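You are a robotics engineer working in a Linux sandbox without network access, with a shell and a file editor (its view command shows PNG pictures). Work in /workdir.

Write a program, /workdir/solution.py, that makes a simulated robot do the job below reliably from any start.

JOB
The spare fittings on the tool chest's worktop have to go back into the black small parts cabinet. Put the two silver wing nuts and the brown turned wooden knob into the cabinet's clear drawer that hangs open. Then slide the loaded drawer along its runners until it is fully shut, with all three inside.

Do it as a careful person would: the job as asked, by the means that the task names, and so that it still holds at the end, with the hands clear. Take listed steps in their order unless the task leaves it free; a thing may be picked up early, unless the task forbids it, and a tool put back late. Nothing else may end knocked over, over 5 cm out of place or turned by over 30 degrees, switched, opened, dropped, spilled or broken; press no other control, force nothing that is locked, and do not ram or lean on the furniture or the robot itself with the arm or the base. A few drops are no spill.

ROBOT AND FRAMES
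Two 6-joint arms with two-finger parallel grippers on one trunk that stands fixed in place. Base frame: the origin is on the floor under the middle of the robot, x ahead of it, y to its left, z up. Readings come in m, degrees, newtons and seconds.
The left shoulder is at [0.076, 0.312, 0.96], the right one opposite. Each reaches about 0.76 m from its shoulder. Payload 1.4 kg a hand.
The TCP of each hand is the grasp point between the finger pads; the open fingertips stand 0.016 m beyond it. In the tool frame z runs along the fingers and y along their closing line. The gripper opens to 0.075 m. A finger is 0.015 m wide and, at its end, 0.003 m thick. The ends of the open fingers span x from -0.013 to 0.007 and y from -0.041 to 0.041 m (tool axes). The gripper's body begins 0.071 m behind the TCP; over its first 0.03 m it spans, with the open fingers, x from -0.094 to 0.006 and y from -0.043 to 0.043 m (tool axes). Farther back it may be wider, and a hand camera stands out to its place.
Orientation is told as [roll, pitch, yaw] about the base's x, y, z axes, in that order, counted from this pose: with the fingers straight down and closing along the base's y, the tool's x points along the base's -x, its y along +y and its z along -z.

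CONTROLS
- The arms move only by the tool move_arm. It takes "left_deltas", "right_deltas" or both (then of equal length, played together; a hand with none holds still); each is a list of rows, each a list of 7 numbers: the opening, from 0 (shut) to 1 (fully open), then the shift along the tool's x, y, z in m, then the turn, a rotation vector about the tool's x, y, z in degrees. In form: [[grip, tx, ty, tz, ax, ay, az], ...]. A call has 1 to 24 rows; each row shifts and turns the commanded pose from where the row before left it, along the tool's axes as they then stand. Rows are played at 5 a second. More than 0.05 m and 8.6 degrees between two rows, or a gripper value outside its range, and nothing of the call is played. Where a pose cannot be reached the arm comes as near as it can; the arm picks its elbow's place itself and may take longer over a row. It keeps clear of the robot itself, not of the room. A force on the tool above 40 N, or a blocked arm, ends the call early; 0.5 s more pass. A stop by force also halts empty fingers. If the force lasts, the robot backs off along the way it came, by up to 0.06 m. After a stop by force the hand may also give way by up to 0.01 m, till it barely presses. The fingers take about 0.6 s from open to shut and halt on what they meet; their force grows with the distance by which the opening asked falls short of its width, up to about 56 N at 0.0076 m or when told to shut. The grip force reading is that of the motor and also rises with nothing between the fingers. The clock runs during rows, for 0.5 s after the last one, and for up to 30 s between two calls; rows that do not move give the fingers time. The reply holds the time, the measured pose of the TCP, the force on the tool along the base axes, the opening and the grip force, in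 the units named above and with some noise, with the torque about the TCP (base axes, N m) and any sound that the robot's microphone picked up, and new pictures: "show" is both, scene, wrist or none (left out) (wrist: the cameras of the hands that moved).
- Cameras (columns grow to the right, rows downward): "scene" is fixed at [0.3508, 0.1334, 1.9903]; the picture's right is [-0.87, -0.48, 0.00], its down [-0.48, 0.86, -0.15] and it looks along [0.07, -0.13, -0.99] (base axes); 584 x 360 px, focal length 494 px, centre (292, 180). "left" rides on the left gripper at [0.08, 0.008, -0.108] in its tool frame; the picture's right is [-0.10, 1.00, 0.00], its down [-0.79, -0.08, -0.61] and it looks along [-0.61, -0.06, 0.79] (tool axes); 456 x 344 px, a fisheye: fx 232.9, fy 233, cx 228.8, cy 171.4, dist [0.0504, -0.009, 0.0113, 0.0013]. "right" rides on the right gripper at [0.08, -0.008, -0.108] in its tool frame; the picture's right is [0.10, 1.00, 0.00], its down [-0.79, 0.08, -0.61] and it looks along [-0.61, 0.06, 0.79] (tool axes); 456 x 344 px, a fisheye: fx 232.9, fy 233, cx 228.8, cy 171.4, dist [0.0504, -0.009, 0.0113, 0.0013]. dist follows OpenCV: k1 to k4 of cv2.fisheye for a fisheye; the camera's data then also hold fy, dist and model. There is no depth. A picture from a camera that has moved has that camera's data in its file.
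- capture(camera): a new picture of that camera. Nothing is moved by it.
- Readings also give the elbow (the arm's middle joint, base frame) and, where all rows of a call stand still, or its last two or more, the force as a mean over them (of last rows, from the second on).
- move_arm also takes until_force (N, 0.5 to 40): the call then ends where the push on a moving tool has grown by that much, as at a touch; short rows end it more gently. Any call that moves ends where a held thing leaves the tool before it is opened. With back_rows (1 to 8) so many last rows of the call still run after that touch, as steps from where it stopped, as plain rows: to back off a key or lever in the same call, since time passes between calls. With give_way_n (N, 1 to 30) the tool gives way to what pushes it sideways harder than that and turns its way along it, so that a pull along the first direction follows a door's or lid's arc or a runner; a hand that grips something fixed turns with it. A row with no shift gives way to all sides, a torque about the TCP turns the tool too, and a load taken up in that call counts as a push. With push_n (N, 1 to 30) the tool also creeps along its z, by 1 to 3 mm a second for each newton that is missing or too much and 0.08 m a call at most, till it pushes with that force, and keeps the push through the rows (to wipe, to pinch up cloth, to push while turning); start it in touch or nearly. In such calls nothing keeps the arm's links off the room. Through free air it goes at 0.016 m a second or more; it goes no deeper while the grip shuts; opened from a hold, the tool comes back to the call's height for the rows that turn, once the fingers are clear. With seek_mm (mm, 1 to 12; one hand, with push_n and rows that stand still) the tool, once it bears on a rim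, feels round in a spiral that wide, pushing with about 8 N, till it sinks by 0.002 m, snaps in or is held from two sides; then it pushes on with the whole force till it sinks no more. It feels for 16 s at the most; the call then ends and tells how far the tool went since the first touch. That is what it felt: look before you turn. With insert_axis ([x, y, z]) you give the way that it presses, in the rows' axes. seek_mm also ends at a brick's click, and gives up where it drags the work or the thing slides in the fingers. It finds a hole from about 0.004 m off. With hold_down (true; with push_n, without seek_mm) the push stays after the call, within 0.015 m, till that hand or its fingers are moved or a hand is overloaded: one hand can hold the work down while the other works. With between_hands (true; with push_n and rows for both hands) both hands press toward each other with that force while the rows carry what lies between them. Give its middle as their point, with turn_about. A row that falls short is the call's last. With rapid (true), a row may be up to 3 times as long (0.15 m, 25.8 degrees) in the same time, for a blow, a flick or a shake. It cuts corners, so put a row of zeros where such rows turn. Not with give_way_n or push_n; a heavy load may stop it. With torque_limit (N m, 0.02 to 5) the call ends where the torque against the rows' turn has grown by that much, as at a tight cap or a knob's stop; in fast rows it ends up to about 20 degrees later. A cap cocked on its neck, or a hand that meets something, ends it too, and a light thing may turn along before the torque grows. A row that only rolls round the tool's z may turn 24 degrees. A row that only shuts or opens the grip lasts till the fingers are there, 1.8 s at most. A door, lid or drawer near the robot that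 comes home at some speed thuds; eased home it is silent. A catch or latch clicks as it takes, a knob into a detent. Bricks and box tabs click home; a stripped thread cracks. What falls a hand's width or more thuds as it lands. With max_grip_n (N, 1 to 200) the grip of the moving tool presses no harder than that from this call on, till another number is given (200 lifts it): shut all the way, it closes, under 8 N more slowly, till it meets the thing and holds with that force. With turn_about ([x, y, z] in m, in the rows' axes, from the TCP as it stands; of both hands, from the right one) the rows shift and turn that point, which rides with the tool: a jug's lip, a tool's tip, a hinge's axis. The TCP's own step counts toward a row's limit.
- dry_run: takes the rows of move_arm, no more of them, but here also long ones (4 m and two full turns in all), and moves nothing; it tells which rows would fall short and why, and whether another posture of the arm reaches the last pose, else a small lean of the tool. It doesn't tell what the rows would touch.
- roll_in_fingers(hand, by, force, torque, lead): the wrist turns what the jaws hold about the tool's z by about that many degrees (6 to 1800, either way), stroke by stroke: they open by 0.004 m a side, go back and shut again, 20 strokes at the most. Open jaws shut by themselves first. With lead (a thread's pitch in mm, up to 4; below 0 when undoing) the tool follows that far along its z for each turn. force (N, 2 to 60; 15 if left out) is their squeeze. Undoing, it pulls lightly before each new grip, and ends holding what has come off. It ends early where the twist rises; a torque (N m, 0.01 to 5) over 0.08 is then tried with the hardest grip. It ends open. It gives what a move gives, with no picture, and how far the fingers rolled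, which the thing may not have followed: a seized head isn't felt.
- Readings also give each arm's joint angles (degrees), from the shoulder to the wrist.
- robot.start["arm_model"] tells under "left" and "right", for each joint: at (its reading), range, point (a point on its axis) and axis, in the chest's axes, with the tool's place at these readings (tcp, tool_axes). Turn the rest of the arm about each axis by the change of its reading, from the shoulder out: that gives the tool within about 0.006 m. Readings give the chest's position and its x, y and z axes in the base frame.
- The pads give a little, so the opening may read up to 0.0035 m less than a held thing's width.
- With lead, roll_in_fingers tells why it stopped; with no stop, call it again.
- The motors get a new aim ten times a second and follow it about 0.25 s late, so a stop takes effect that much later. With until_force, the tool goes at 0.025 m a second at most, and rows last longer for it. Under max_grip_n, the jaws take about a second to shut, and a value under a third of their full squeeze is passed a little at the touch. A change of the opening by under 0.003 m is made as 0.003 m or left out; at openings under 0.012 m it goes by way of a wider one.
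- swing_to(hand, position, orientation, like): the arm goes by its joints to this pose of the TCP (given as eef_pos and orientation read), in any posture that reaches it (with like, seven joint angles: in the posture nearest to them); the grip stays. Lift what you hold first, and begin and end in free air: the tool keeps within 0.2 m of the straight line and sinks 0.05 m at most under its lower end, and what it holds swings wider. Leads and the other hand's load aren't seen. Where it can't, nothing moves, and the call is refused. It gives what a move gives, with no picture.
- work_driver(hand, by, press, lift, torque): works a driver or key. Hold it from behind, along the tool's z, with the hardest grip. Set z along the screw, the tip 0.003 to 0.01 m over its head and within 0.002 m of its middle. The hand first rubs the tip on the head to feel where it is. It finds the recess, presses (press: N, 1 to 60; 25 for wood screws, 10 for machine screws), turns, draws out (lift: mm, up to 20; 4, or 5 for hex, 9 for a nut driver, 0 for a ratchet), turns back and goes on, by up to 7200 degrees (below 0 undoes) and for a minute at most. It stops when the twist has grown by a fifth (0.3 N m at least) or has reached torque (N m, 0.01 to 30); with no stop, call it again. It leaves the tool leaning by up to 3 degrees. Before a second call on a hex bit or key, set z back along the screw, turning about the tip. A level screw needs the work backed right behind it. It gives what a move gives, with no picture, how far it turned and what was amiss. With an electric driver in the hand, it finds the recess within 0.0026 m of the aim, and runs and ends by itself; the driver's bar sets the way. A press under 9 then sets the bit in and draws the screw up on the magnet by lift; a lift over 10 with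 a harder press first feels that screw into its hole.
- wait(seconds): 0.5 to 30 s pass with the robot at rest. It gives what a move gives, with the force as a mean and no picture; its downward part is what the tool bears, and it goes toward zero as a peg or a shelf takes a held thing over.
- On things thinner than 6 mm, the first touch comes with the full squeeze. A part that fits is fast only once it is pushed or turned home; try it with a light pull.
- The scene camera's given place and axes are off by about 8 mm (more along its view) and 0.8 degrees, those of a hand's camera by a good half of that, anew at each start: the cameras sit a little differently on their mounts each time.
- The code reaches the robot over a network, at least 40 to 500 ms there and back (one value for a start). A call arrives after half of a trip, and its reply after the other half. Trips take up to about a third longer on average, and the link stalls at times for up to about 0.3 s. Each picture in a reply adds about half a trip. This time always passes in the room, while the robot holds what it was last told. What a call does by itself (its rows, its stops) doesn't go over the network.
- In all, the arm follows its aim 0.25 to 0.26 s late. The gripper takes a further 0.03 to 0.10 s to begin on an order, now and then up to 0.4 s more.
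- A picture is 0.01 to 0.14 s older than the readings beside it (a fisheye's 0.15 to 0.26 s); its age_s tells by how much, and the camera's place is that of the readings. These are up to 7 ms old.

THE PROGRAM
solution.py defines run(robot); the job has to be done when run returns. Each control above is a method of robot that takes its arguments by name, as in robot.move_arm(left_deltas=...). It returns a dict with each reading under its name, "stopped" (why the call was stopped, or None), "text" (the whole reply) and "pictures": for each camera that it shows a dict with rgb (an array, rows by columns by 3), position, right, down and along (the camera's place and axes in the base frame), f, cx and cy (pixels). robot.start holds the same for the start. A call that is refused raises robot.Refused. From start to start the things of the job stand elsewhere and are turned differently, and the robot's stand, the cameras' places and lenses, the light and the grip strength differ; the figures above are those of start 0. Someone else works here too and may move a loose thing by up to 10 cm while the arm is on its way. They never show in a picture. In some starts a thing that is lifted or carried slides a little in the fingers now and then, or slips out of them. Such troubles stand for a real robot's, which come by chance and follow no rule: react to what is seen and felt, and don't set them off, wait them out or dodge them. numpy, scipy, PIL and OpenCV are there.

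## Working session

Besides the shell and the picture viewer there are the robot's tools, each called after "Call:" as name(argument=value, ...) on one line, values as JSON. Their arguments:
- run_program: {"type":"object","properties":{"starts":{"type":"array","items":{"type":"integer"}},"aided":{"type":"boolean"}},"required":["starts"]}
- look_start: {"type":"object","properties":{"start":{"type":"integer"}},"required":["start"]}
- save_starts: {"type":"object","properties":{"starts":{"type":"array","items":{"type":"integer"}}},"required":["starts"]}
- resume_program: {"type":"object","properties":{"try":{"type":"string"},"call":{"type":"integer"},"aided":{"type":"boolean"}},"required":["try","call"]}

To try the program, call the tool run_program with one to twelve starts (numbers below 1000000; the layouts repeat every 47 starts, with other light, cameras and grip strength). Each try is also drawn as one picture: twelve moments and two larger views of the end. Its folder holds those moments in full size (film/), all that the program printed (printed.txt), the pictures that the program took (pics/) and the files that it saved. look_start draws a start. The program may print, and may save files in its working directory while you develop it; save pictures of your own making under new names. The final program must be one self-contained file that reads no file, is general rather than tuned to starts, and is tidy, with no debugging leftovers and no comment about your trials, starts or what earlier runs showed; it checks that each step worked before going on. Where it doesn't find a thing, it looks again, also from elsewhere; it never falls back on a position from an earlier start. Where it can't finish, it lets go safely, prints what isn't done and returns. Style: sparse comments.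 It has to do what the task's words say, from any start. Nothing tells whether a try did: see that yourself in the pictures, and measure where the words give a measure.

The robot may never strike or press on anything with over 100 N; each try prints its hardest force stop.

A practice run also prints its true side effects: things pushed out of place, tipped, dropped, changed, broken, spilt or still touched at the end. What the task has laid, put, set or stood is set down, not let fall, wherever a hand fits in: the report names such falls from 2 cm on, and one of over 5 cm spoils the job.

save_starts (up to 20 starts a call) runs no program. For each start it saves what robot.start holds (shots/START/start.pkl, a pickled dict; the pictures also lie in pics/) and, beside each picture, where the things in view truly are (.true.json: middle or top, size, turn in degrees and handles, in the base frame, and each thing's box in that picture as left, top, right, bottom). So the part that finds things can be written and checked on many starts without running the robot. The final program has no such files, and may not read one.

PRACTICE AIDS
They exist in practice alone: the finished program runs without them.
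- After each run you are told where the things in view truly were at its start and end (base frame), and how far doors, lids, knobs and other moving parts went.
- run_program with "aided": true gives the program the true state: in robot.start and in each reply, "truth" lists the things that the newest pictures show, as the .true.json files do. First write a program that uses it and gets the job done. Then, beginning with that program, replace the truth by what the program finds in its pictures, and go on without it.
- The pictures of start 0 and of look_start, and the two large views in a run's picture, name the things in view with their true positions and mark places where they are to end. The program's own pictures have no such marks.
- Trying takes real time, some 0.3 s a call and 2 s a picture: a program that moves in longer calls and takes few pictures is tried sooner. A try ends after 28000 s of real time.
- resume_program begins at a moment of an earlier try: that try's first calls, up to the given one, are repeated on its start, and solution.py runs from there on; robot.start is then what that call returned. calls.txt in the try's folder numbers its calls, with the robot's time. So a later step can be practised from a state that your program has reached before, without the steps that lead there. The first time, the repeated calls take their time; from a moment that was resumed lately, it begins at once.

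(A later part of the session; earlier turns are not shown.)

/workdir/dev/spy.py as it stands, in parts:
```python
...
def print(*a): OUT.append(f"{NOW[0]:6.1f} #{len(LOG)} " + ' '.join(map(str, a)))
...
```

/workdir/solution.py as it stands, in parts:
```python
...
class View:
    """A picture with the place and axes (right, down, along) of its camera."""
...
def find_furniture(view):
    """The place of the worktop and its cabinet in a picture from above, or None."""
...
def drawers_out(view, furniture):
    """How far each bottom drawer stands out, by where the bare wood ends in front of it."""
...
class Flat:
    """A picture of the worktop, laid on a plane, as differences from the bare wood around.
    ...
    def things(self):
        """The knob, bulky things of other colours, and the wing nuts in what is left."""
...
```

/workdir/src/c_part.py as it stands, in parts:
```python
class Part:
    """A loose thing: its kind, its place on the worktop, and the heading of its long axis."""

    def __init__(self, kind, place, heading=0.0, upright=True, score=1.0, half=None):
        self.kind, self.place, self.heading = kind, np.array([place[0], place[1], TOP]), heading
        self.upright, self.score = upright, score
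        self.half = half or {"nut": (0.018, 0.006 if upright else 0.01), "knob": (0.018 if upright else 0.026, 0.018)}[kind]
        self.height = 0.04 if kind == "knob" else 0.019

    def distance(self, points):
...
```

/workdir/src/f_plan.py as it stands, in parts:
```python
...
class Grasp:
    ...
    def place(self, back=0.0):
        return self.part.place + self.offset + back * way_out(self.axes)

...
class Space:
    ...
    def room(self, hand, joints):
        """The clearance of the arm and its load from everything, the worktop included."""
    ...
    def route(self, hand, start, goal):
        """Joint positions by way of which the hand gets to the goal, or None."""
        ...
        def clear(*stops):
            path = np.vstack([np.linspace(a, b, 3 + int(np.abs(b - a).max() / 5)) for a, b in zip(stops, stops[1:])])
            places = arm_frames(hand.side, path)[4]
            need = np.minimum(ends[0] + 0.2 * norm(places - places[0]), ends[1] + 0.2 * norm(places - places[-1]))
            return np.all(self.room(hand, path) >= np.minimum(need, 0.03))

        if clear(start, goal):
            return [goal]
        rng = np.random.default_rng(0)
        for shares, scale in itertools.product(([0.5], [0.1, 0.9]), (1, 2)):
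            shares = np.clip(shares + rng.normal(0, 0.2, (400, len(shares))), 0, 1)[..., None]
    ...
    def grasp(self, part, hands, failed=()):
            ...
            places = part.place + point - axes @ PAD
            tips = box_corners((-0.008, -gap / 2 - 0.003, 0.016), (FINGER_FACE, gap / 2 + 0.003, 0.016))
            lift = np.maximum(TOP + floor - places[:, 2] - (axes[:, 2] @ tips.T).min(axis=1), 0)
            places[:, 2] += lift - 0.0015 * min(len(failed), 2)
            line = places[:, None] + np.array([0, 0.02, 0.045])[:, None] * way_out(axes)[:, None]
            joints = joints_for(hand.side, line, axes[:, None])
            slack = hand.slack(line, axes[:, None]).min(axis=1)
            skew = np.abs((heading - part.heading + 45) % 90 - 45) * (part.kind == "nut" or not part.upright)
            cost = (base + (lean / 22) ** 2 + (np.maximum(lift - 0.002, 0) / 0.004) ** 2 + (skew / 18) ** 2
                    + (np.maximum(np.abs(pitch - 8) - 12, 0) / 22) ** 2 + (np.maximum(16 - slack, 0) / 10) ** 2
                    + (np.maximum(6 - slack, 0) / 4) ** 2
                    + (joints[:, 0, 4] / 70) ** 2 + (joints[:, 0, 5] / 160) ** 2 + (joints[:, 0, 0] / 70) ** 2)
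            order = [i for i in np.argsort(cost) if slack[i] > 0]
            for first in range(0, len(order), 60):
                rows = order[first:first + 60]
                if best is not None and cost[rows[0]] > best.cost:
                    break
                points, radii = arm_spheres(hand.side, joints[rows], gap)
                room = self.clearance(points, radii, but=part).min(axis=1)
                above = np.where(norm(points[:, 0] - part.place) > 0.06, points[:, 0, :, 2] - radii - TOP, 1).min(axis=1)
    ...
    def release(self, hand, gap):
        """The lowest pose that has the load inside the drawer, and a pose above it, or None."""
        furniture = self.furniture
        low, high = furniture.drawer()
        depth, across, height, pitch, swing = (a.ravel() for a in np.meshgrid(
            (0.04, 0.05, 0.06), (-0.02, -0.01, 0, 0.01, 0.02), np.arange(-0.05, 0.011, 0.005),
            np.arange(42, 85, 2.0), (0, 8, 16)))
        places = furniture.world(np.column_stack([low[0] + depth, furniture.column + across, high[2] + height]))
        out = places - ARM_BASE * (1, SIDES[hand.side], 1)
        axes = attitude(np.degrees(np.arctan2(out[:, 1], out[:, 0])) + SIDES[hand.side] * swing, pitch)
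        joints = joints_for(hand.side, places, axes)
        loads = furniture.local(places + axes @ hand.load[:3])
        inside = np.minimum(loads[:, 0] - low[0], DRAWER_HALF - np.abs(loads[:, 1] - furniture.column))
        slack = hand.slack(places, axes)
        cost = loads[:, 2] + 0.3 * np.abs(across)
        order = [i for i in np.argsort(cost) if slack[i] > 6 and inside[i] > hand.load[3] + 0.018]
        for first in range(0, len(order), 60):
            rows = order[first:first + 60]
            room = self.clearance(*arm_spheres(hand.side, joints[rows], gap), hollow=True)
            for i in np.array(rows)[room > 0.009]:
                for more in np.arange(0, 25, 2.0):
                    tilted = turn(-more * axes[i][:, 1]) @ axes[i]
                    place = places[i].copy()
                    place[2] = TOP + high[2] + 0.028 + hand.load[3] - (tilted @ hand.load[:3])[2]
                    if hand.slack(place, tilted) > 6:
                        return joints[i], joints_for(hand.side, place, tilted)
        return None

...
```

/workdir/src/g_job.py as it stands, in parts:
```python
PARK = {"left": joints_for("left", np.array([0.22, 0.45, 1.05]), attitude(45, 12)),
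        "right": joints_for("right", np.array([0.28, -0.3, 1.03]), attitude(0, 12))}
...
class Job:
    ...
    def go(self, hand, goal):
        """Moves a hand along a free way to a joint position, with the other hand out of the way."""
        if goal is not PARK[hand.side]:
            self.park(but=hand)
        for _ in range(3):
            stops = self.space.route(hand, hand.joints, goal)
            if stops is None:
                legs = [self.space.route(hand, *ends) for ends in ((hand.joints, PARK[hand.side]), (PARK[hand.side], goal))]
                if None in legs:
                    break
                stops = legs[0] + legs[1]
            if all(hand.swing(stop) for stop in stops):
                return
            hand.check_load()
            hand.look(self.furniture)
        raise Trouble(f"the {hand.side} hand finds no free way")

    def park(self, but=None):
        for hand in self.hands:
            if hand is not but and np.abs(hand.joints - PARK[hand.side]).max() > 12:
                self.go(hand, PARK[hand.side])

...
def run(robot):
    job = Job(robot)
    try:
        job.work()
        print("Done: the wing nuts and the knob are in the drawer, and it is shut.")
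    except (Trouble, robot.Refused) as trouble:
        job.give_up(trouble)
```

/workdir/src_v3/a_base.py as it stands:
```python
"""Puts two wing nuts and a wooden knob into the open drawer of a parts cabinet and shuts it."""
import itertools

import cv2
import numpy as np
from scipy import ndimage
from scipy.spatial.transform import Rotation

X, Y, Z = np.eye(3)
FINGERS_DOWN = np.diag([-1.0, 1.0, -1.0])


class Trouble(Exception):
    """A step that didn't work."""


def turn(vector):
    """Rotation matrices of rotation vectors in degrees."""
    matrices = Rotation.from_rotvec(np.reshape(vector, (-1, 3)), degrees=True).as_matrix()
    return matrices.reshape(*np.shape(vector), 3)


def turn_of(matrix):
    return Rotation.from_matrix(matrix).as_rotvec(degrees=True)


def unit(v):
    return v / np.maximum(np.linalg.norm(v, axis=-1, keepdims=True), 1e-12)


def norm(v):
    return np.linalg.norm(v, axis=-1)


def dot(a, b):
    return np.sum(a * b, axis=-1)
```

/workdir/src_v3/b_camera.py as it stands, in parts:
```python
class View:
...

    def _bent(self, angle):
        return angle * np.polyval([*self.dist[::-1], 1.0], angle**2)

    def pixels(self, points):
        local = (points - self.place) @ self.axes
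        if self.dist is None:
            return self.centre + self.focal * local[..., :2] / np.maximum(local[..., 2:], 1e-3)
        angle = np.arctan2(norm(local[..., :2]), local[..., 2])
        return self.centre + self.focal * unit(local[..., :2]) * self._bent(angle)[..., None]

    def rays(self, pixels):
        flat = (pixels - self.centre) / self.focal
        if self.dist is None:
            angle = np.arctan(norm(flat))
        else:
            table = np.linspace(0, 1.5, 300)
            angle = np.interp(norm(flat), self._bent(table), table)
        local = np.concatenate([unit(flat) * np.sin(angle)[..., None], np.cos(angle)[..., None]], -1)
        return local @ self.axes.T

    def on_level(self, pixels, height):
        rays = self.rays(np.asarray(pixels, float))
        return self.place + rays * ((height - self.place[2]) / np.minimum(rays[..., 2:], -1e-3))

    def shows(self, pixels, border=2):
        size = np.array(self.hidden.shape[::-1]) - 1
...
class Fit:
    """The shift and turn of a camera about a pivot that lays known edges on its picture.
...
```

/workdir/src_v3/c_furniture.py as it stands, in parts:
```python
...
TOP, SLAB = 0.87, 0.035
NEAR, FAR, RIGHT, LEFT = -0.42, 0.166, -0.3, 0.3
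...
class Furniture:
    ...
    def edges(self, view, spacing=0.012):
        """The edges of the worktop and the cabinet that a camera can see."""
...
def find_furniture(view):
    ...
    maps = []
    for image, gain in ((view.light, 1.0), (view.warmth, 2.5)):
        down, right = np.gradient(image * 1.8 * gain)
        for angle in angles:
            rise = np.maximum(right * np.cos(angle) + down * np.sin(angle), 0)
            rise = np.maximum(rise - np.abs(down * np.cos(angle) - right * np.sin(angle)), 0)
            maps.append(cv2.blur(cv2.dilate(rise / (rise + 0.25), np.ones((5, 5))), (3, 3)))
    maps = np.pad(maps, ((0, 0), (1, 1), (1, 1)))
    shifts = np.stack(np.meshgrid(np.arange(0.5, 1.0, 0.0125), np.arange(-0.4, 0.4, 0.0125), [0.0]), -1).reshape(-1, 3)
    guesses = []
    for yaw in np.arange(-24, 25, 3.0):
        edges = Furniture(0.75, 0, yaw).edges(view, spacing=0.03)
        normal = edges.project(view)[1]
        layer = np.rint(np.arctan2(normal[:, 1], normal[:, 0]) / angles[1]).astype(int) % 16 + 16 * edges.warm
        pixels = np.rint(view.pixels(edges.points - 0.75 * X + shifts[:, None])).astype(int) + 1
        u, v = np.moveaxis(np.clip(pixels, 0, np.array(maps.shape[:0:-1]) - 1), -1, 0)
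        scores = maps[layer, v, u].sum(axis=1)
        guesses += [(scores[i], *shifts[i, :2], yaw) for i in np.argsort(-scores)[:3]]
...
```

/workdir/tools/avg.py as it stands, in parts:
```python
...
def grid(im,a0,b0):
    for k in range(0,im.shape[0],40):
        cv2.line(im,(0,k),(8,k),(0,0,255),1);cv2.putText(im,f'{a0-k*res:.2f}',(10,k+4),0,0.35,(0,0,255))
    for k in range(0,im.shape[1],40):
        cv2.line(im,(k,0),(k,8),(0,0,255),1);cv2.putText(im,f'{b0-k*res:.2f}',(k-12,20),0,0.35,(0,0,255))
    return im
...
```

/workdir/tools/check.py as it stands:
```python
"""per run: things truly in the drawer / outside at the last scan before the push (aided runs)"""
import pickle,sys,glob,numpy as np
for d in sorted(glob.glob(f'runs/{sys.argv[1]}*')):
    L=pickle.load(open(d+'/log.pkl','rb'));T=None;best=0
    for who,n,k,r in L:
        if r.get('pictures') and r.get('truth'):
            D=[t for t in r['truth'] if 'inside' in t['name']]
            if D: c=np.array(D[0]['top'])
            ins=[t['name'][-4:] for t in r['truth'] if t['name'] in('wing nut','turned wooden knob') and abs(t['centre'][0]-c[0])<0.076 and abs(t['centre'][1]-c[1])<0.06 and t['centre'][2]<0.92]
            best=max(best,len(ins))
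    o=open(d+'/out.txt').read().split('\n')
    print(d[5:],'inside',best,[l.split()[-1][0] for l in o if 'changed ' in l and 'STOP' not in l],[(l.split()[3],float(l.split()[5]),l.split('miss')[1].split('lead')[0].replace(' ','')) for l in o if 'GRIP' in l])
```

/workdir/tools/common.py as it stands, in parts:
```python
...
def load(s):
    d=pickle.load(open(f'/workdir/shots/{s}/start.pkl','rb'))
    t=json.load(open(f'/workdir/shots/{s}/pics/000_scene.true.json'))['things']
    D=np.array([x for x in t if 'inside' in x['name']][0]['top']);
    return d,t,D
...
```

```bash
cd /workdir; sed -n '/149.3/,$p' runs/018_start56/out.txt | cut -c1-170 | head -90; python3 tools/check.py 018
```

```text
 149.3 #75 Trying again: the nut has slipped out.
 154.6 #77   sees other [450, 152] 90 s1.00; nut [708, 74] 24 s0.69; nut(lying) [634, -95] 150 s0.67
 154.6 #77 changed False
 154.6 #77 MISSING {'nut': 2, 'knob': 0} out 0.125
 154.6 #77 plan nut [708, 74] 24 s0.69 (('left', 2), 'room', 19, 'cost', 9.1, 'back', 0.09, [-14.0, 27.0, 34.0, 28.0, -4.0, -57.0])
 154.6 #77 plan nut(lying) [634, -95] 150 s0.67 (('right', 1), 'room', 15, 'cost', 9.2, 'back', 0.09, [14.0, 40.0, 50.0, 37.0, 24.0, -24.0])
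 162.7 #80   look left 150 0.91 u1.1 [672, 102, 974] err [-2, -6, 4] [-0.1 -0.8  1.1]
 162.7 #80   sees nut [710, 73] 24 s0.84
 167.4 #84   look left 103 0.80 u0.7 [700, 86, 922] err [-2, -5, 3] [-0.1 -0.7  1.2]
 167.4 #84   sees nut [710, 73] 30 s0.78
 172.2 #87 GRIP nut gap 0.0 miss [2, -1, 1] lead [-2, -1, -5] F [-1.8  0.3  1.1]
 174.8 #88 Trying again: the fingers shut beside the nut.
 181.3 #91   sees other [450, 152] 90 s1.00; nut [717, 57] 36 s0.87; nut(lying) [634, -95] 150 s0.67
 181.3 #91 MISSING {'nut': 2, 'knob': 0} out 0.125
 181.3 #91 plan nut [717, 57] 36 s0.87 (('left', 2), 'room', 5, 'cost', 19.3, 'back', 0.09, [-16.0, 22.0, 25.0, 32.0, -3.0, -57.0])
 181.3 #91 plan nut(lying) [634, -95] 150 s0.67 (('right', 1), 'room', 15, 'cost', 9.2, 'back', 0.09, [14.0, 40.0, 50.0, 37.0, 24.0, -24.0])
 186.8 #93   look right 56 0.38 u1.4 [601, -132, 972] err [1, -7, -8] [-3.3  0.3  3.8]
 186.8 #93   sees 
 186.8 #93 Trying again: the nut isn't where it was seen.
 191.3 #95   sees other [450, 152] 90 s1.00; nut [717, 57] 36 s0.86; nut(lying) [634, -95] 150 s0.67
 191.3 #95 MISSING {'nut': 2, 'knob': 0} out 0.125
 191.3 #95 plan nut [717, 57] 36 s0.86 (('left', 2), 'room', 5, 'cost', 19.3, 'back', 0.09, [-16.0, 22.0, 25.0, 32.0, -3.0, -57.0])
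 199.2 #98   look left 155 0.92 u0.7 [681, 87, 978] err [-2, -5, 4] [-0.  -0.8  1.2]
 199.2 #98   sees nut [719, 60] 24 s0.80
 203.8 #102   look left 91 0.75 u0.7 [707, 76, 917] err [-2, -5, 3] [ 0.  -0.7  1.3]
 203.8 #102   sees nut [719, 61] 24 s0.84
 209.6 #106 GRIP nut gap 0.0015 miss [0, 0, -2] lead [-1, -2, -7] F [-4.9  1.6  0.1]
 218.6 #110   look left 127 1.00 u0.8 [685, -15, 1085] err [-3, -6, 3] [-0.5 -0.8  1. ]
 226.9 #115 heard thud
 236.2 #119   sees other [450, 152] 90 s1.00; nut(lying) [634, -95] 150 s0.67
 236.2 #119 changed True
 236.2 #119 MISSING {'nut': 1, 'knob': 0} out 0.125
 241.9 #121   look left 123 0.89 u1.3 [448, 159, 1023] err [-1, -8, 3] [-0.1 -1.3  1.1]
 241.9 #121   sees other [451, 148] 90 s1.00
 244.4 #123   look left 258 0.99 u0.6 [511, 123, 1073] err [-2, -9, 3] [-0.2 -1.2  1.1]
 244.4 #123   sees nut(lying) [637, -99] 135 s0.78
 244.4 #123 plan nut(lying) [637, -99] 135 s0.78 (('right', 1), 'room', 15, 'cost', 9.5, 'back', 0.09, [12.0, 33.0, 37.0, 50.0, 34.0, -37.0])
 254.5 #126   look right 81 0.39 u1.7 [611, -142, 970] err [1, -6, -6] [-2.4 -0.1  3.8]
 254.5 #126   sees nut(lying) [626, -87] 75 s0.67
 254.5 #126 plan nut(lying) [623, -92] 135 s0.78 (('right', 1), 'room', 16, 'cost', 8.6, 'back', 0.09, [15.0, 42.0, 55.0, 35.0, 24.0, -24.0])
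 257.2 #128   look right 52 0.38 u1.1 [592, -127, 962] err [1, -7, -7] [-3.1  0.3  3.8]
 257.2 #128   sees nut(lying) [630, -81] 45 s0.72
 262.9 #133   look right 35 0.40 u0.9 [610, -107, 914] err [2, -10, -7] [-3.2  0.2  3.6]
 262.9 #133   sees nut [620, -103] 72 s0.80
 271.2 #139 GRIP nut gap 0.0 miss [1, 2, 1] lead [-4, -3, -7] F [4.3 1.  2.2]
 273.8 #140 Trying again: the fingers shut beside the nut.
 277.6 #142   sees other [450, 152] 90 s1.00; nut(lying) [641, -80] 135 s0.77
 277.6 #142 MISSING {'nut': 1, 'knob': 0} out 0.125
 277.6 #142 plan nut(lying) [641, -80] 135 s0.77 (('right', 1), 'room', 4, 'cost', 15.2, 'back', 0.09, [16.0, 37.0, 44.0, 39.0, 23.0, -23.0])
 283.1 #144   look right 57 0.40 u1.0 [612, -117, 972] err [3, -10, -6] [-3.2  0.1  3.4]
 283.1 #144   sees nut(lying) [640, -77] 135 s0.69
 289.0 #149   look right 26 0.32 u0.3 [626, -92, 915] err [3, -10, -7] [-3.2  0.1  3.5]
 289.0 #149   sees nut [627, -90] 90 s0.84
 291.8 #150 plan nut [632, -84] 90 s0.84 (('right', 3), 'room', 12, 'cost', 6.6, 'back', 0.09, [15.0, 35.0, 37.0, 58.0, 30.0, -75.0])
 296.0 #152   look right 211 0.72 u0.7 [615, -129, 980] err [4, -6, -5] [-2.  -0.1  3.9]
 296.0 #152   sees nut [647, -86] 12 s0.80
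 296.0 #152 plan nut [647, -87] 90 s0.84 (('right', 3), 'room', 15, 'cost', 6.2, 'back', 0.045, [11.0, 27.0, 24.0, 68.0, 14.0, 100.0])
 309.1 #156   look right 36 0.78 u0.9 [633, -109, 947] err [-4, -7, -6] [-2.2  1.3  4.5]
 309.1 #156   sees nut(lying) [638, -81] 135 s0.68
 309.1 #156 plan nut [640, -82] 90 s0.84 (('right', 3), 'room', 10, 'cost', 8.2, 'back', 0.045, [14.0, 29.0, 26.0, 69.0, 7.0, 102.0])
 312.4 #158   look right 28 0.64 u0.3 [627, -100, 934] err [-5, -7, -6] [-2.4  1.8  4.7]
 312.4 #158   sees nut(lying) [638, -81] 135 s0.71
 314.5 #160   look right 23 0.55 u0.4 [628, -99, 921] err [-5, -7, -6] [-2.4  1.8  4.7]
 314.5 #160   sees nut(lying) [639, -81] 135 s0.70
 321.7 #165 GRIP nut gap 0.0009 miss [0, 0, -1] lead [-2, 0, -7] F [-4.  -1.6  0.4]
 335.6 #170   look right 206 0.92 u1.7 [702, -17, 1078] err [7, -10, -15] [-6.2  0.7  1.5]
 341.1 #173 heard thud
 348.1 #176   sees other [450, 152] 90 s1.00
 348.1 #176 changed True
 348.1 #176 MISSING {'nut': 0, 'knob': 0} out 0.125
 353.5 #178   look right 231 0.83 u1.2 [594, -50, 993] err [7, -10, -14] [-6.9  0.9  0.6]
 361.3 #182   look right 173 0.83 u1.4 [735, -43, 987] err [8, -7, -15] [-6.7  1.4  1. ]
 365.8 #186 heard click
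 374.1 #190 PUSHED True 0.0020000000000000018
 374.1 #190 Done: the wing nuts and the knob are in the drawer, and it is shut.
018_start56 inside 3 ['F', 'F', 'T', 'F', 'T', 'T'] [('knob', 0.0152, '[-1,0,0]'), ('nut', 0.0115, '[1,0,0]'), ('knob', 0.0387, '[2,1,1]'), ('nut', 0.0115, '[1,0,0]'), ('nut', 0.0, '[2,-1,1]'), ('nut', 0.0015, '[0,0,-2]'), ('nut', 0.0, '[1,2,1]'), ('nut', 0.0009, '[0,0,-1]')]
018_start57 inside 3 ['F', 'F', 'F', 'T', 'T', 'T'] [('knob', 0.0155, '[0,0,-1]'), ('nut', 0.0115, '[0,0,1]'), ('nut', 0.0018, '[1,0,-1]'), ('nut', 0.0018, '[1,-1,-1]'), ('knob', 0.0151, '[2,0,2]'), ('nut', 0.0115, '[0,-1,1]')]
018_start63 inside 3 ['F', 'T', 'F', 'F', 'T', 'T'] [('knob', 0.0149, '[0,0,-1]'), ('knob', 0.036, '[0,0,-3]'), ('nut', 0.0115, '[0,0,0]'), ('nut', 0.011, '[2,-1,1]'), ('nut', 0.0019, '[0,0,0]'), ('nut', 0.0017, '[3,0,3]')]
018_start65 inside 3 ['F', 'F', 'F', 'T', 'T', 'T'] [('knob', 0.0151, '[0,0,-1]'), ('nut', 0.0116, '[1,0,0]'), ('nut', 0.0116, '[-1,0,1]'), ('knob', 0.0154, '[1,0,-1]'), ('nut', 0.0116, '[2,1,2]'), ('nut', 0.0132, '[3,2,1]')]
```

```bash
cd /workdir; cat tools/pics.py; python3 tools/pics.py runs/018_start56 v/b.png 3 1.0 80 84 93 126 133 152; python3 - <<'EOF'
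import pickle
L=pickle.load(open('/workdir/runs/018_start56/log.pkl','rb'))
for c in (77,80,84,91,93,119,126,133,142,152):
    r=L[c-1][3]
    print(c,[(t['name'][:4],t['centre'],t.get('yaw'),t.get('tilt')) for t in r.get('truth',[]) if 'nut' in t['name']])
EOF
```

```text
import pickle,sys,cv2,numpy as np
d,out,cols,sc=sys.argv[1],sys.argv[2],int(sys.argv[3]),float(sys.argv[4])
L=pickle.load(open(d+'/log.pkl','rb'));ims=[]
for a in sys.argv[5:]:
    n,*crop=a.split(':');n=int(n)
    for k,p in L[n-1][3]['pictures'].items():
        im=p['rgb'][...,::-1]
        if crop: x0,y0,x1,y1=map(int,crop[0].split(','));im=im[y0:y1,x0:x1]
        im=cv2.resize(np.ascontiguousarray(im),None,fx=sc,fy=sc,interpolation=cv2.INTER_CUBIC);cv2.putText(im,f'#{n} {k}',(5,18),0,0.55,(0,0,255),2);ims.append(im)
H=max(i.shape[0] for i in ims);W=max(i.shape[1] for i in ims)
ims=[cv2.copyMakeBorder(i,0,H-i.shape[0],0,W-i.shape[1],0) for i in ims]
while len(ims)%cols: ims.append(np.zeros_like(ims[0]))
cv2.imwrite(out,np.vstack([np.hstack(ims[i:i+cols]) for i in range(0,len(ims),cols)]))
77 [('wing', [0.709, 0.079, 0.88], -154.0, 0), ('wing', [0.633, -0.086, 0.875], 144.0, 114)]
80 [('wing', [0.709, 0.079, 0.88], -154.0, 0), ('wing', [0.633, -0.086, 0.875], 144.0, 114), ('nut', [0.834, 0.26, 0.886], -107.0, 0)]
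84 [('wing', [0.709, 0.079, 0.88], -154.0, 0), ('wing', [0.633, -0.086, 0.875], 144.0, 114)]
91 [('wing', [0.721, 0.067, 0.881], 178.0, 50), ('wing', [0.633, -0.086, 0.875], 144.0, 114)]
93 [('wing', [0.721, 0.067, 0.881], 178.0, 50), ('wing', [0.633, -0.086, 0.875], 144.0, 114), ('waln', [0.2, 0.81, 0.861], -93.0, 0)]
119 [('wing', [0.716, -0.004, 0.891], -112.0, 0), ('wing', [0.633, -0.086, 0.875], 144.0, 114), ('waln', [0.2, 0.81, 0.861], -93.0, 0)]
126 [('wing', [0.716, -0.004, 0.891], -112.0, 0), ('wing', [0.633, -0.086, 0.875], 144.0, 114), ('waln', [0.2, 0.81, 0.861], -93.0, 0)]
133 [('wing', [0.716, -0.004, 0.891], -112.0, 0), ('wing', [0.633, -0.086, 0.875], 144.0, 114), ('waln', [0.2, 0.81, 0.861], -93.0, 0)]
142 [('wing', [0.716, -0.004, 0.891], -112.0, 0), ('wing', [0.641, -0.073, 0.875], 133.0, 114), ('waln', [0.2, 0.81, 0.861], -93.0, 0)]
152 [('wing', [0.716, -0.004, 0.891], -112.0, 0), ('wing', [0.641, -0.073, 0.875], 133.0, 114), ('waln', [0.2, 0.81, 0.861], -93.0, 0)]
```

View /workdir/v/b.png

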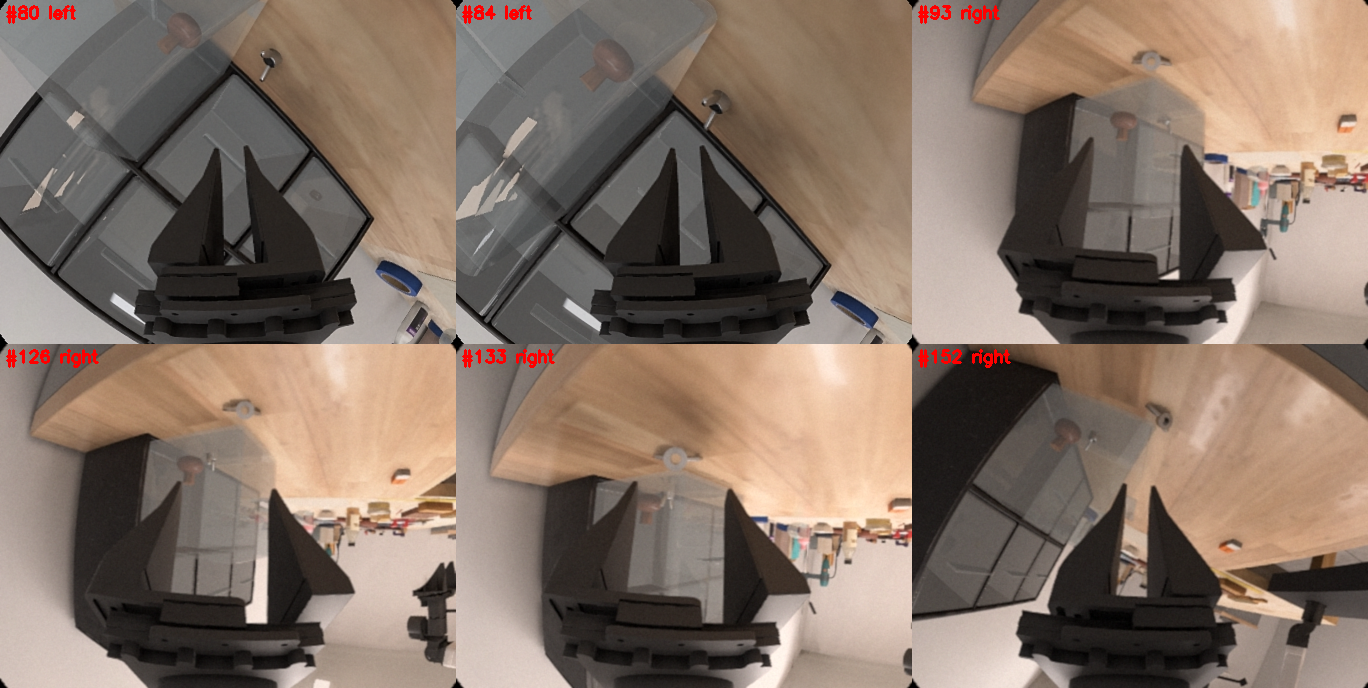

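```bash
cd /workdir; python3 - <<'EOF'
import pickle,glob,collections
C=collections.Counter()
for p in sorted(glob.glob('runs/01[0-9]_*/log.pkl')):
    try: L=pickle.load(open(p,'rb'))
    except Exception as e: continue
    S=set()
    for *_,r in L:
        for t in r.get('truth',[]) or []:
            if t['name'] in('wing nut','turned wooden knob') and t.get('tilt',0)>10 and t['centre'][2]<0.892: S.add((t['name'][:4],round(t['tilt']/2)*2,t['centre'][2]))
    C.update(S)
for k in sorted(C): print(k,C[k])
EOF
python3 - <<'EOF'
import glob,numpy as np
G={};exec(''.join(open(f).read() for f in sorted(glob.glob('/workdir/src/[a-c]_*.py'))),G)
nut=G['SHAPES']['nut'][True][0]
for a in (90,100,105,110,114,120):
    q=nut@G['turn'](a*G['X']).T; boss=np.hypot(nut[:,0],nut[:,1])<0.0061
    print(a,'low boss',q[boss&(nut[:,2]<0.0081),2].min().round(4),'low wing',q[~boss,2].min().round(4),'top',q[:,2].max().round(4),'y',q[:,1].min().round(4),q[:,1].max().round(4))
EOF
```

```text
('turn', 20, 0.891) 1
('turn', 110, 0.886) 1
('turn', 112, 0.885) 3
('turn', 112, 0.886) 5
('wing', 12, 0.881) 1
('wing', 16, 0.882) 1
('wing', 16, 0.883) 1
('wing', 20, 0.881) 1
('wing', 26, 0.882) 1
('wing', 28, 0.881) 1
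('wing', 36, 0.882) 1
('wing', 38, 0.882) 1
('wing', 38, 0.884) 1
('wing', 50, 0.881) 1
('wing', 64, 0.882) 1
('wing', 74, 0.891) 1
('wing', 76, 0.891) 1
('wing', 80, 0.878) 1
('wing', 80, 0.879) 1
('wing', 88, 0.877) 1
('wing', 88, 0.878) 2
('wing', 88, 0.883) 1
('wing', 88, 0.887) 1
('wing', 88, 0.891) 1
('wing', 90, 0.876) 5
('wing', 90, 0.877) 1
('wing', 90, 0.888) 12
('wing', 92, 0.876) 1
('wing', 92, 0.877) 1
('wing', 92, 0.878) 1
('wing', 92, 0.883) 1
('wing', 92, 0.887) 1
('wing', 94, 0.876) 1
('wing', 94, 0.879) 1
('wing', 96, 0.876) 1
('wing', 98, 0.877) 1
('wing', 100, 0.876) 1
('wing', 100, 0.881) 1
('wing', 100, 0.885) 1
('wing', 104, 0.876) 1
('wing', 110, 0.875) 1
('wing', 110, 0.876) 1
('wing', 112, 0.875) 3
('wing', 112, 0.887) 1
('wing', 114, 0.875) 6
('wing', 114, 0.876) 1
('wing', 114, 0.887) 14
('wing', 168, 0.891) 1
('wing', 178, 0.88) 1
('wing', 180, 0.88) 1
('wing', 180, 0.891) 3
90 low boss -0.0056 low wing -0.001 top 0.0057 y -0.0186 0.0
100 low boss -0.0059 low wing -0.0042 top 0.0055 y -0.0185 0.001
105 low boss -0.0065 low wing -0.0058 top 0.0054 y -0.0182 0.0014
110 low boss -0.0071 low wing -0.0073 top 0.0053 y -0.0178 0.0019
114 low boss -0.0075 low wing -0.0085 top 0.0051 y -0.0174 0.0023
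120 low boss -0.008 low wing -0.0102 top 0.0048 y -0.0166 0.0028
```

```bash
cd /workdir; cat > mkfinal.sh <<'EOF'
python3 - <<'PY'
import glob
parts=[open(f).read().strip('\n') for f in sorted(glob.glob('/workdir/src/[a-g]_*.py'))]
open('/workdir/solution.py','w').write('\n\n\n'.join(parts)+'\n')
PY
EOF
sh mkfinal.sh; python3 - <<'EOF'
import ast,re,collections
s=open('/workdir/solution.py').read();t=ast.parse(s)
names=collections.Counter(re.findall(r'[A-Za-z_][A-Za-z_0-9]*',s))
defs=set()
for n in ast.walk(t):
    if isinstance(n,(ast.FunctionDef,ast.ClassDef)): defs.add(n.name)
    if isinstance(n,ast.Name) and isinstance(n.ctx,ast.Store): defs.add(n.id)
    if isinstance(n,ast.Attribute) and isinstance(n.ctx,ast.Store): defs.add(n.attr)
    if isinstance(n,ast.arg): defs.add(n.arg)
print('used once',[d for d in defs if names[d]<2])
loads=set(n.attr for n in ast.walk(t) if isinstance(n,ast.Attribute) and isinstance(n.ctx,ast.Load))
print('attrs never read',[n.attr for n in ast.walk(t) if isinstance(n,ast.Attribute) and isinstance(n.ctx,ast.Store) and n.attr not in loads])
for f in ast.walk(t):
    if isinstance(f,ast.FunctionDef):
        st={n.id for n in ast.walk(f) if isinstance(n,ast.Name) and isinstance(n.ctx,ast.Store)}|{a.arg for a in f.args.args}
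        ld={n.id for n in ast.walk(f) if isinstance(n,ast.Name) and isinstance(n.ctx,ast.Load)}
        if st-ld-{'_','self'}: print(f.name,st-ld-{'_','self'})
for i,l in enumerate(s.split('\n'),1):
    if len(l)>120: print(i,len(l),l.strip()[:150])
print(len(s.split('\n')),len(s))
EOF
```

```text
used once ['run', 'on_level']
attrs never read []
348 124 self.half = half or {"nut": (0.018, 0.006 if upright else 0.01), "knob": (0.018 if upright else 0.026, 0.018)}[kind]
951 129 for via in sorted(stops, key=lambda s: norm(np.diff([start, *s, goal], axis=0) * (2, 2, 1, 1, 0.6, 0.4)).sum())[:80]:
958 125 x, y, z, heading, pitch = rng.uniform((NEAR - 0.05, RIGHT, 0.07, -70, -25), (-0.05, LEFT, 0.22, 70, 50), (1200, 5)).T
978 127 heading, pitch, lean = (a.ravel() for a in np.meshgrid(headings, np.arange(-18, 55, 6.0), np.arange(-45, 46, 7.5)))
999 121 above = np.where(norm(points[:, 0] - part.place) > 0.06, points[:, 0, :, 2] - radii - TOP, 1).min(axis=1)
1000 125 total = cost[rows] + (np.maximum(0.017 - room, 0) / 0.005) ** 2 + (np.maximum(0.016 - above, 0) / 0.004) ** 2
1048 122 cost = (np.maximum(22 - slack, 0) / 6) ** 2 + (heading / 20) ** 2 + (np.maximum(0.016 - room, 0) / 0.004) ** 2
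1098 124 legs = [self.space.route(hand, *ends) for ends in ((hand.joints, PARK[hand.side]), (PARK[hand.side], goal))]
1131 122 return furniture, Fit(view, furniture.edges(view), view.place, np.diag([0.005, 0.005, 0.008, 0.5, 0.5, 0.3])).view
1231 122 grasp = self.space.grasp(part, self.hands, [way for place, way in self.missed if norm(place - part.place) < 0.02])
1395 70613
```

```bash
cd /workdir; python3 - <<'EOF'
def sub(path, a, b):
    s = open(path).read(); assert s.count(a) == 1, (path, a, s.count(a)); open(path, 'w').write(s.replace(a, b))

sub('src/b_camera.py', '''    def on_level(self, pixels, height):
        rays = self.rays(np.asarray(pixels, float))
        return self.place + rays * ((height - self.place[2]) / np.minimum(rays[..., 2:], -1e-3))

''', '')
import subprocess
print(subprocess.run("grep -n 'view.rays\\|\\.rays(' src/*.py", shell=True, capture_output=True, text=True).stdout)
print(subprocess.run("grep -n 'on_level\\|\\.rays(' tools/*.py dev/*.py | cut -c1-80", shell=True, capture_output=True, text=True).stdout)
EOF
```

```text
src/c_see.py:76:        rays = self.rays(np.moveaxis(np.indices(2 * (size / CELL / 2).astype(int)), 0, -1))
src/c_see.py:104:        ray = self.rays(cell)
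```

```bash
cd /workdir; python3 - <<'EOF'
def sub(path, a, b):
    s = open(path).read(); assert s.count(a) == 1, (path, a, s.count(a)); open(path, 'w').write(s.replace(a, b))

sub('src/b_camera.py', '''    def _bent(self, angle):
        return angle * np.polyval([*self.dist[::-1], 1.0], angle**2)

''', '')
sub('src/b_camera.py', '''        return self.centre + self.focal * unit(local[..., :2]) * self._bent(angle)[..., None]

    def rays(self, pixels):
        flat = (pixels - self.centre) / self.focal
        if self.dist is None:
            angle = np.arctan(norm(flat))
        else:
            table = np.linspace(0, 1.5, 300)
            angle = np.interp(norm(flat), self._bent(table), table)
        local = np.concatenate([unit(flat) * np.sin(angle)[..., None], np.cos(angle)[..., None]], -1)
        return local @ self.axes.T
''', '''        radius = angle * np.polyval([*self.dist[::-1], 1.0], angle**2)
        return self.centre + self.focal * unit(local[..., :2]) * radius[..., None]
''')

sub('src/a_base.py', '''def dot(a, b):
    return np.sum(a * b, axis=-1)
''', '''def dot(a, b):
    return np.sum(a * b, axis=-1)


def combinations(*choices):
    """All combinations of the choices, as one array for each."""
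    return [grid.ravel() for grid in np.meshgrid(*choices)]


def shortfall(value, wanted, scale):
    """A cost that grows as the value falls below what is wanted."""
    return (np.maximum(wanted - value, 0) / scale) ** 2
''')

sub('src/c_part.py', '''        self.half = half or {"nut": (0.018, 0.006 if upright else 0.01), "knob": (0.018 if upright else 0.026, 0.018)}[kind]
''', '''        self.half = half or FOOTPRINTS[kind, upright]
''')
sub('src/c_part.py', '''class Part:
''', '''FOOTPRINTS = {("nut", True): (0.018, 0.006), ("nut", False): (0.018, 0.01),
              ("knob", True): (0.018, 0.018), ("knob", False): (0.026, 0.018)}


class Part:
''')

sub('src/c_furniture.py', '''    shifts = np.stack(np.meshgrid(np.arange(0.5, 1.0, 0.0125), np.arange(-0.4, 0.4, 0.0125), [0.0]), -1).reshape(-1, 3)
''', '''    shifts = np.column_stack(combinations(np.arange(0.5, 1.0, 0.0125), np.arange(-0.4, 0.4, 0.0125), [0.0]))
''')

P='src/f_plan.py'
sub(P, '''            return np.all(self.room(hand, path) >= np.minimum(need, 0.03))

''', '''            return np.all(self.room(hand, path) >= np.minimum(need, 0.03))

        def length(via):
            return norm(np.diff([start, *via, goal], axis=0) * (2, 2, 1, 1, 0.6, 0.4)).sum()

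''')
sub(P, "sorted(stops, key=lambda s: norm(np.diff([start, *s, goal], axis=0) * (2, 2, 1, 1, 0.6, 0.4)).sum())[:80]", "sorted(stops, key=length)[:80]")
sub(P, '''        x, y, z, heading, pitch = rng.uniform((NEAR - 0.05, RIGHT, 0.07, -70, -25), (-0.05, LEFT, 0.22, 70, 50), (1200, 5)).T
''', '''        low, high = (NEAR - 0.05, RIGHT, 0.07, -70, -25), (-0.05, LEFT, 0.22, 70, 50)
        x, y, z, heading, pitch = rng.uniform(low, high, (1200, 5)).T
''')
sub(P, "(a.ravel() for a in np.meshgrid(headings, np.arange(-18, 55, 6.0), np.arange(-45, 46, 7.5)))", "combinations(headings, np.arange(-18, 55, 6.0), np.arange(-45, 46, 7.5))")
sub(P, '''            cost = (base + (lean / 22) ** 2 + (np.maximum(lift - 0.002, 0) / 0.004) ** 2 + (skew / 18) ** 2
                    + (np.maximum(np.abs(pitch - 8) - 12, 0) / 22) ** 2 + (np.maximum(16 - slack, 0) / 10) ** 2
                    + (np.maximum(6 - slack, 0) / 4) ** 2
''', '''            cost = (base + (lean / 22) ** 2 + (skew / 18) ** 2 + shortfall(12, np.abs(pitch - 8), 22)
                    + shortfall(0.002, lift, 0.004) + shortfall(slack, 16, 10) + shortfall(slack, 6, 4)
''')
sub(P, '''                above = np.where(norm(points[:, 0] - part.place) > 0.06, points[:, 0, :, 2] - radii - TOP, 1).min(axis=1)
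                total = cost[rows] + (np.maximum(0.017 - room, 0) / 0.005) ** 2 + (np.maximum(0.016 - above, 0) / 0.004) ** 2
''', '''                behind = norm(points[:, 0] - part.place) > 0.06
                above = np.where(behind, points[:, 0, :, 2] - radii - TOP, 1).min(axis=1)
                total = cost[rows] + shortfall(room, 0.017, 0.005) + shortfall(above, 0.016, 0.004)
''')
sub(P, '''        depth, across, height, pitch, swing = (a.ravel() for a in np.meshgrid(
            (0.04, 0.05, 0.06), (-0.02, -0.01, 0, 0.01, 0.02), np.arange(-0.05, 0.011, 0.005),
            np.arange(42, 85, 2.0), (0, 8, 16)))
''', '''        depth, across, height, pitch, swing = combinations(
            (0.04, 0.05, 0.06), (-0.02, -0.01, 0, 0.01, 0.02), np.arange(-0.05, 0.011, 0.005),
            np.arange(42, 85, 2.0), (0, 8, 16))
''')
sub(P, "cost = (np.maximum(22 - slack, 0) / 6) ** 2 + (heading / 20) ** 2 + (np.maximum(0.016 - room, 0) / 0.004) ** 2",
       "cost = shortfall(slack, 22, 6) + shortfall(room, 0.016, 0.004) + (heading / 20) ** 2")

J='src/g_job.py'
sub(J, '''        if goal is not PARK[hand.side]:
            self.park(but=hand)
''', '''        park = PARK[hand.side]
        if goal is not park:
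            self.park(but=hand)
''')
sub(J, "legs = [self.space.route(hand, *ends) for ends in ((hand.joints, PARK[hand.side]), (PARK[hand.side], goal))]",
       "legs = self.space.route(hand, hand.joints, park), self.space.route(hand, park, goal)")
sub(J, '''        return furniture, Fit(view, furniture.edges(view), view.place, np.diag([0.005, 0.005, 0.008, 0.5, 0.5, 0.3])).view
''', '''        spread = np.diag([0.005, 0.005, 0.008, 0.5, 0.5, 0.3])
        return furniture, Fit(view, furniture.edges(view), view.place, spread).view
''')
sub(J, '''        grasp = self.space.grasp(part, self.hands, [way for place, way in self.missed if norm(place - part.place) < 0.02])
''', '''        failed = [way for place, way in self.missed if norm(place - part.place) < 0.02]
        grasp = self.space.grasp(part, self.hands, failed)
''')
EOF
sh mkfinal.sh; awk 'length>120' solution.py; export OMP_NUM_THREADS=1; (python3 tools/fake.py 0 24 0 > /tmp/f1.txt 2>&1 &) ; python3 tools/fake.py 24 47 0 > /tmp/f2.txt 2>&1; sleep 15; cat /tmp/f1.txt /tmp/f2.txt; cat tools/replay.py | head -30
```

```text
"""replays a logged run through the current code as long as the calls are of the same kind"""
import pickle,sys,glob,numpy as np,cv2
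src=''.join(open(f).read() for f in sorted(glob.glob('/workdir/src/[a-g]_*.py')));exec(src)
np.set_printoptions(precision=4,suppress=True,linewidth=200)
def start_of(d):
    return pickle.load(open(f"/workdir/shots/{int(d.split('start')[1].strip('/'))}/start.pkl",'rb'))
class R:
    class Refused(Exception): pass
    def __init__(s,start): s.start=start
    def capture(s,camera): return s.pic
def looks(d):
    L=pickle.load(open(d+'/log.pkl','rb'));V=pickle.load(open(d+'/views.pkl','rb'))
    r=R(start_of(d));H={s:Hand(r,s) for s in SIDES}
    f=object.__new__(Furniture);f.__dict__.update(V[0]['furniture'])
    for s in H: H[s].calibrate(r.start['pictures'][s])
    for i,(who,n,k,rep) in enumerate(L,1):
        if n=='move_arm': H['left' if 'left_deltas' in k else 'right'].take(rep)
        if n=='capture' and k['camera']!='scene':
            r.pic=rep;h=H[k['camera']];v=h.look(f);yield i,h,v,f
def overlay(h,v,f,sc=2):
    im=cv2.resize(v.rgb[...,::-1],None,fx=sc,fy=sc,interpolation=cv2.INTER_CUBIC)
    im=(255*(im/255.)**0.6).astype(np.uint8)
    P=lambda q:tuple(np.rint((q+0.5)*sc-0.5).astype(int).tolist())
    for q in v.pixels(f.edges(v).points): cv2.circle(im,P(q),1,(0,0,255),-1)
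    p,a=h.pose
    for q in v.pixels(p+finger_outline(h.gap).points@a.T): cv2.circle(im,P(q),1,(0,255,0),-1)
    return im
if __name__=='__main__':
    ims=[]
    for i,h,v,f in looks(sys.argv[1]):
```

```bash
cd /workdir; OMP_NUM_THREADS=1 python3 - <<'EOF'
import pickle,solution as S,numpy as np,time
for n in (0,41,205):
    st=pickle.load(open(f'shots/{n}/start.pkl','rb'));t=time.time()
    v=S.View(st['pictures']['scene']);f=S.find_furniture(v)
    v=S.Fit(v,f.edges(v),v.place,np.diag([0.005,0.005,0.008,0.5,0.5,0.3])).view
    f.column,f.out=max(S.drawers_out(v,f).items(),key=lambda i:i[1])
    T=S.Flat(v,f).things();print(n,f.origin.round(3),f.column,f.out,[(t.kind,t.place[:2].round(3).tolist(),round(t.heading),round(float(t.score),2)) for t in T],round(time.time()-t,1))
    print('   ',[(t.kind,round(float(t.score),2)) for p in T if p.kind!='other' for t in S.Flat(v,f,expected=p).things()])
EOF
rm -rf __pycache__; grep -n "DEBUG\|truth\|pickle\|open(" solution.py; grep -n "#" solution.py
```

```text
0 [0.722 0.111 0.87 ] -0.129 0.125 [('knob', [0.566, 0.139], 0, 0.95), ('other', [0.362, 0.29], 90, 1.0), ('nut', [0.36, 0.064], 72, 0.91), ('nut', [0.474, 0.18], 108, 0.87)] 3.9
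    [('knob', 0.95), ('nut', 0.91), ('nut', 0.87)]
41 [0.774 0.169 0.87 ] -0.129 0.125 [('knob', [0.604, 0.302], 0, 0.98), ('other', [0.484, 0.356], 90, 1.0), ('nut', [0.368, 0.389], 150, 0.86)] 4.0
    [('knob', 0.98), ('nut', 0.75), ('other', 1.0)]
205 [0.714 0.181 0.87 ] -0.129 0.125 [('knob', [0.622, 0.146], 1, 0.96), ('other', [0.462, 0.362], 91, 1.0), ('nut', [0.548, 0.222], 109, 0.84), ('nut', [0.46, 0.107], 157, 0.89)] 3.7
    [('knob', 0.96), ('nut', 0.84), ('nut', 0.89)]
201:# The furniture's frame has its origin on the worktop under the middle of the cabinet's
202:# front, with x into the cabinet. Lengths are in m.
588:# Joints here: azimuth, upper arm's rise, elbow's bend, wrist's pitch, yaw and roll, in degrees.
592:# A finger's sections in the tool frame: z, lowest x, thickness.
688:    # The furniture's x, y and yaw; the arm's azimuth and its three wrist joints; what is left over.
1152:            # A first look at the cabinet tells how the hand's readings err.
1301:            # A flat or poor view tells little of the distance.
```

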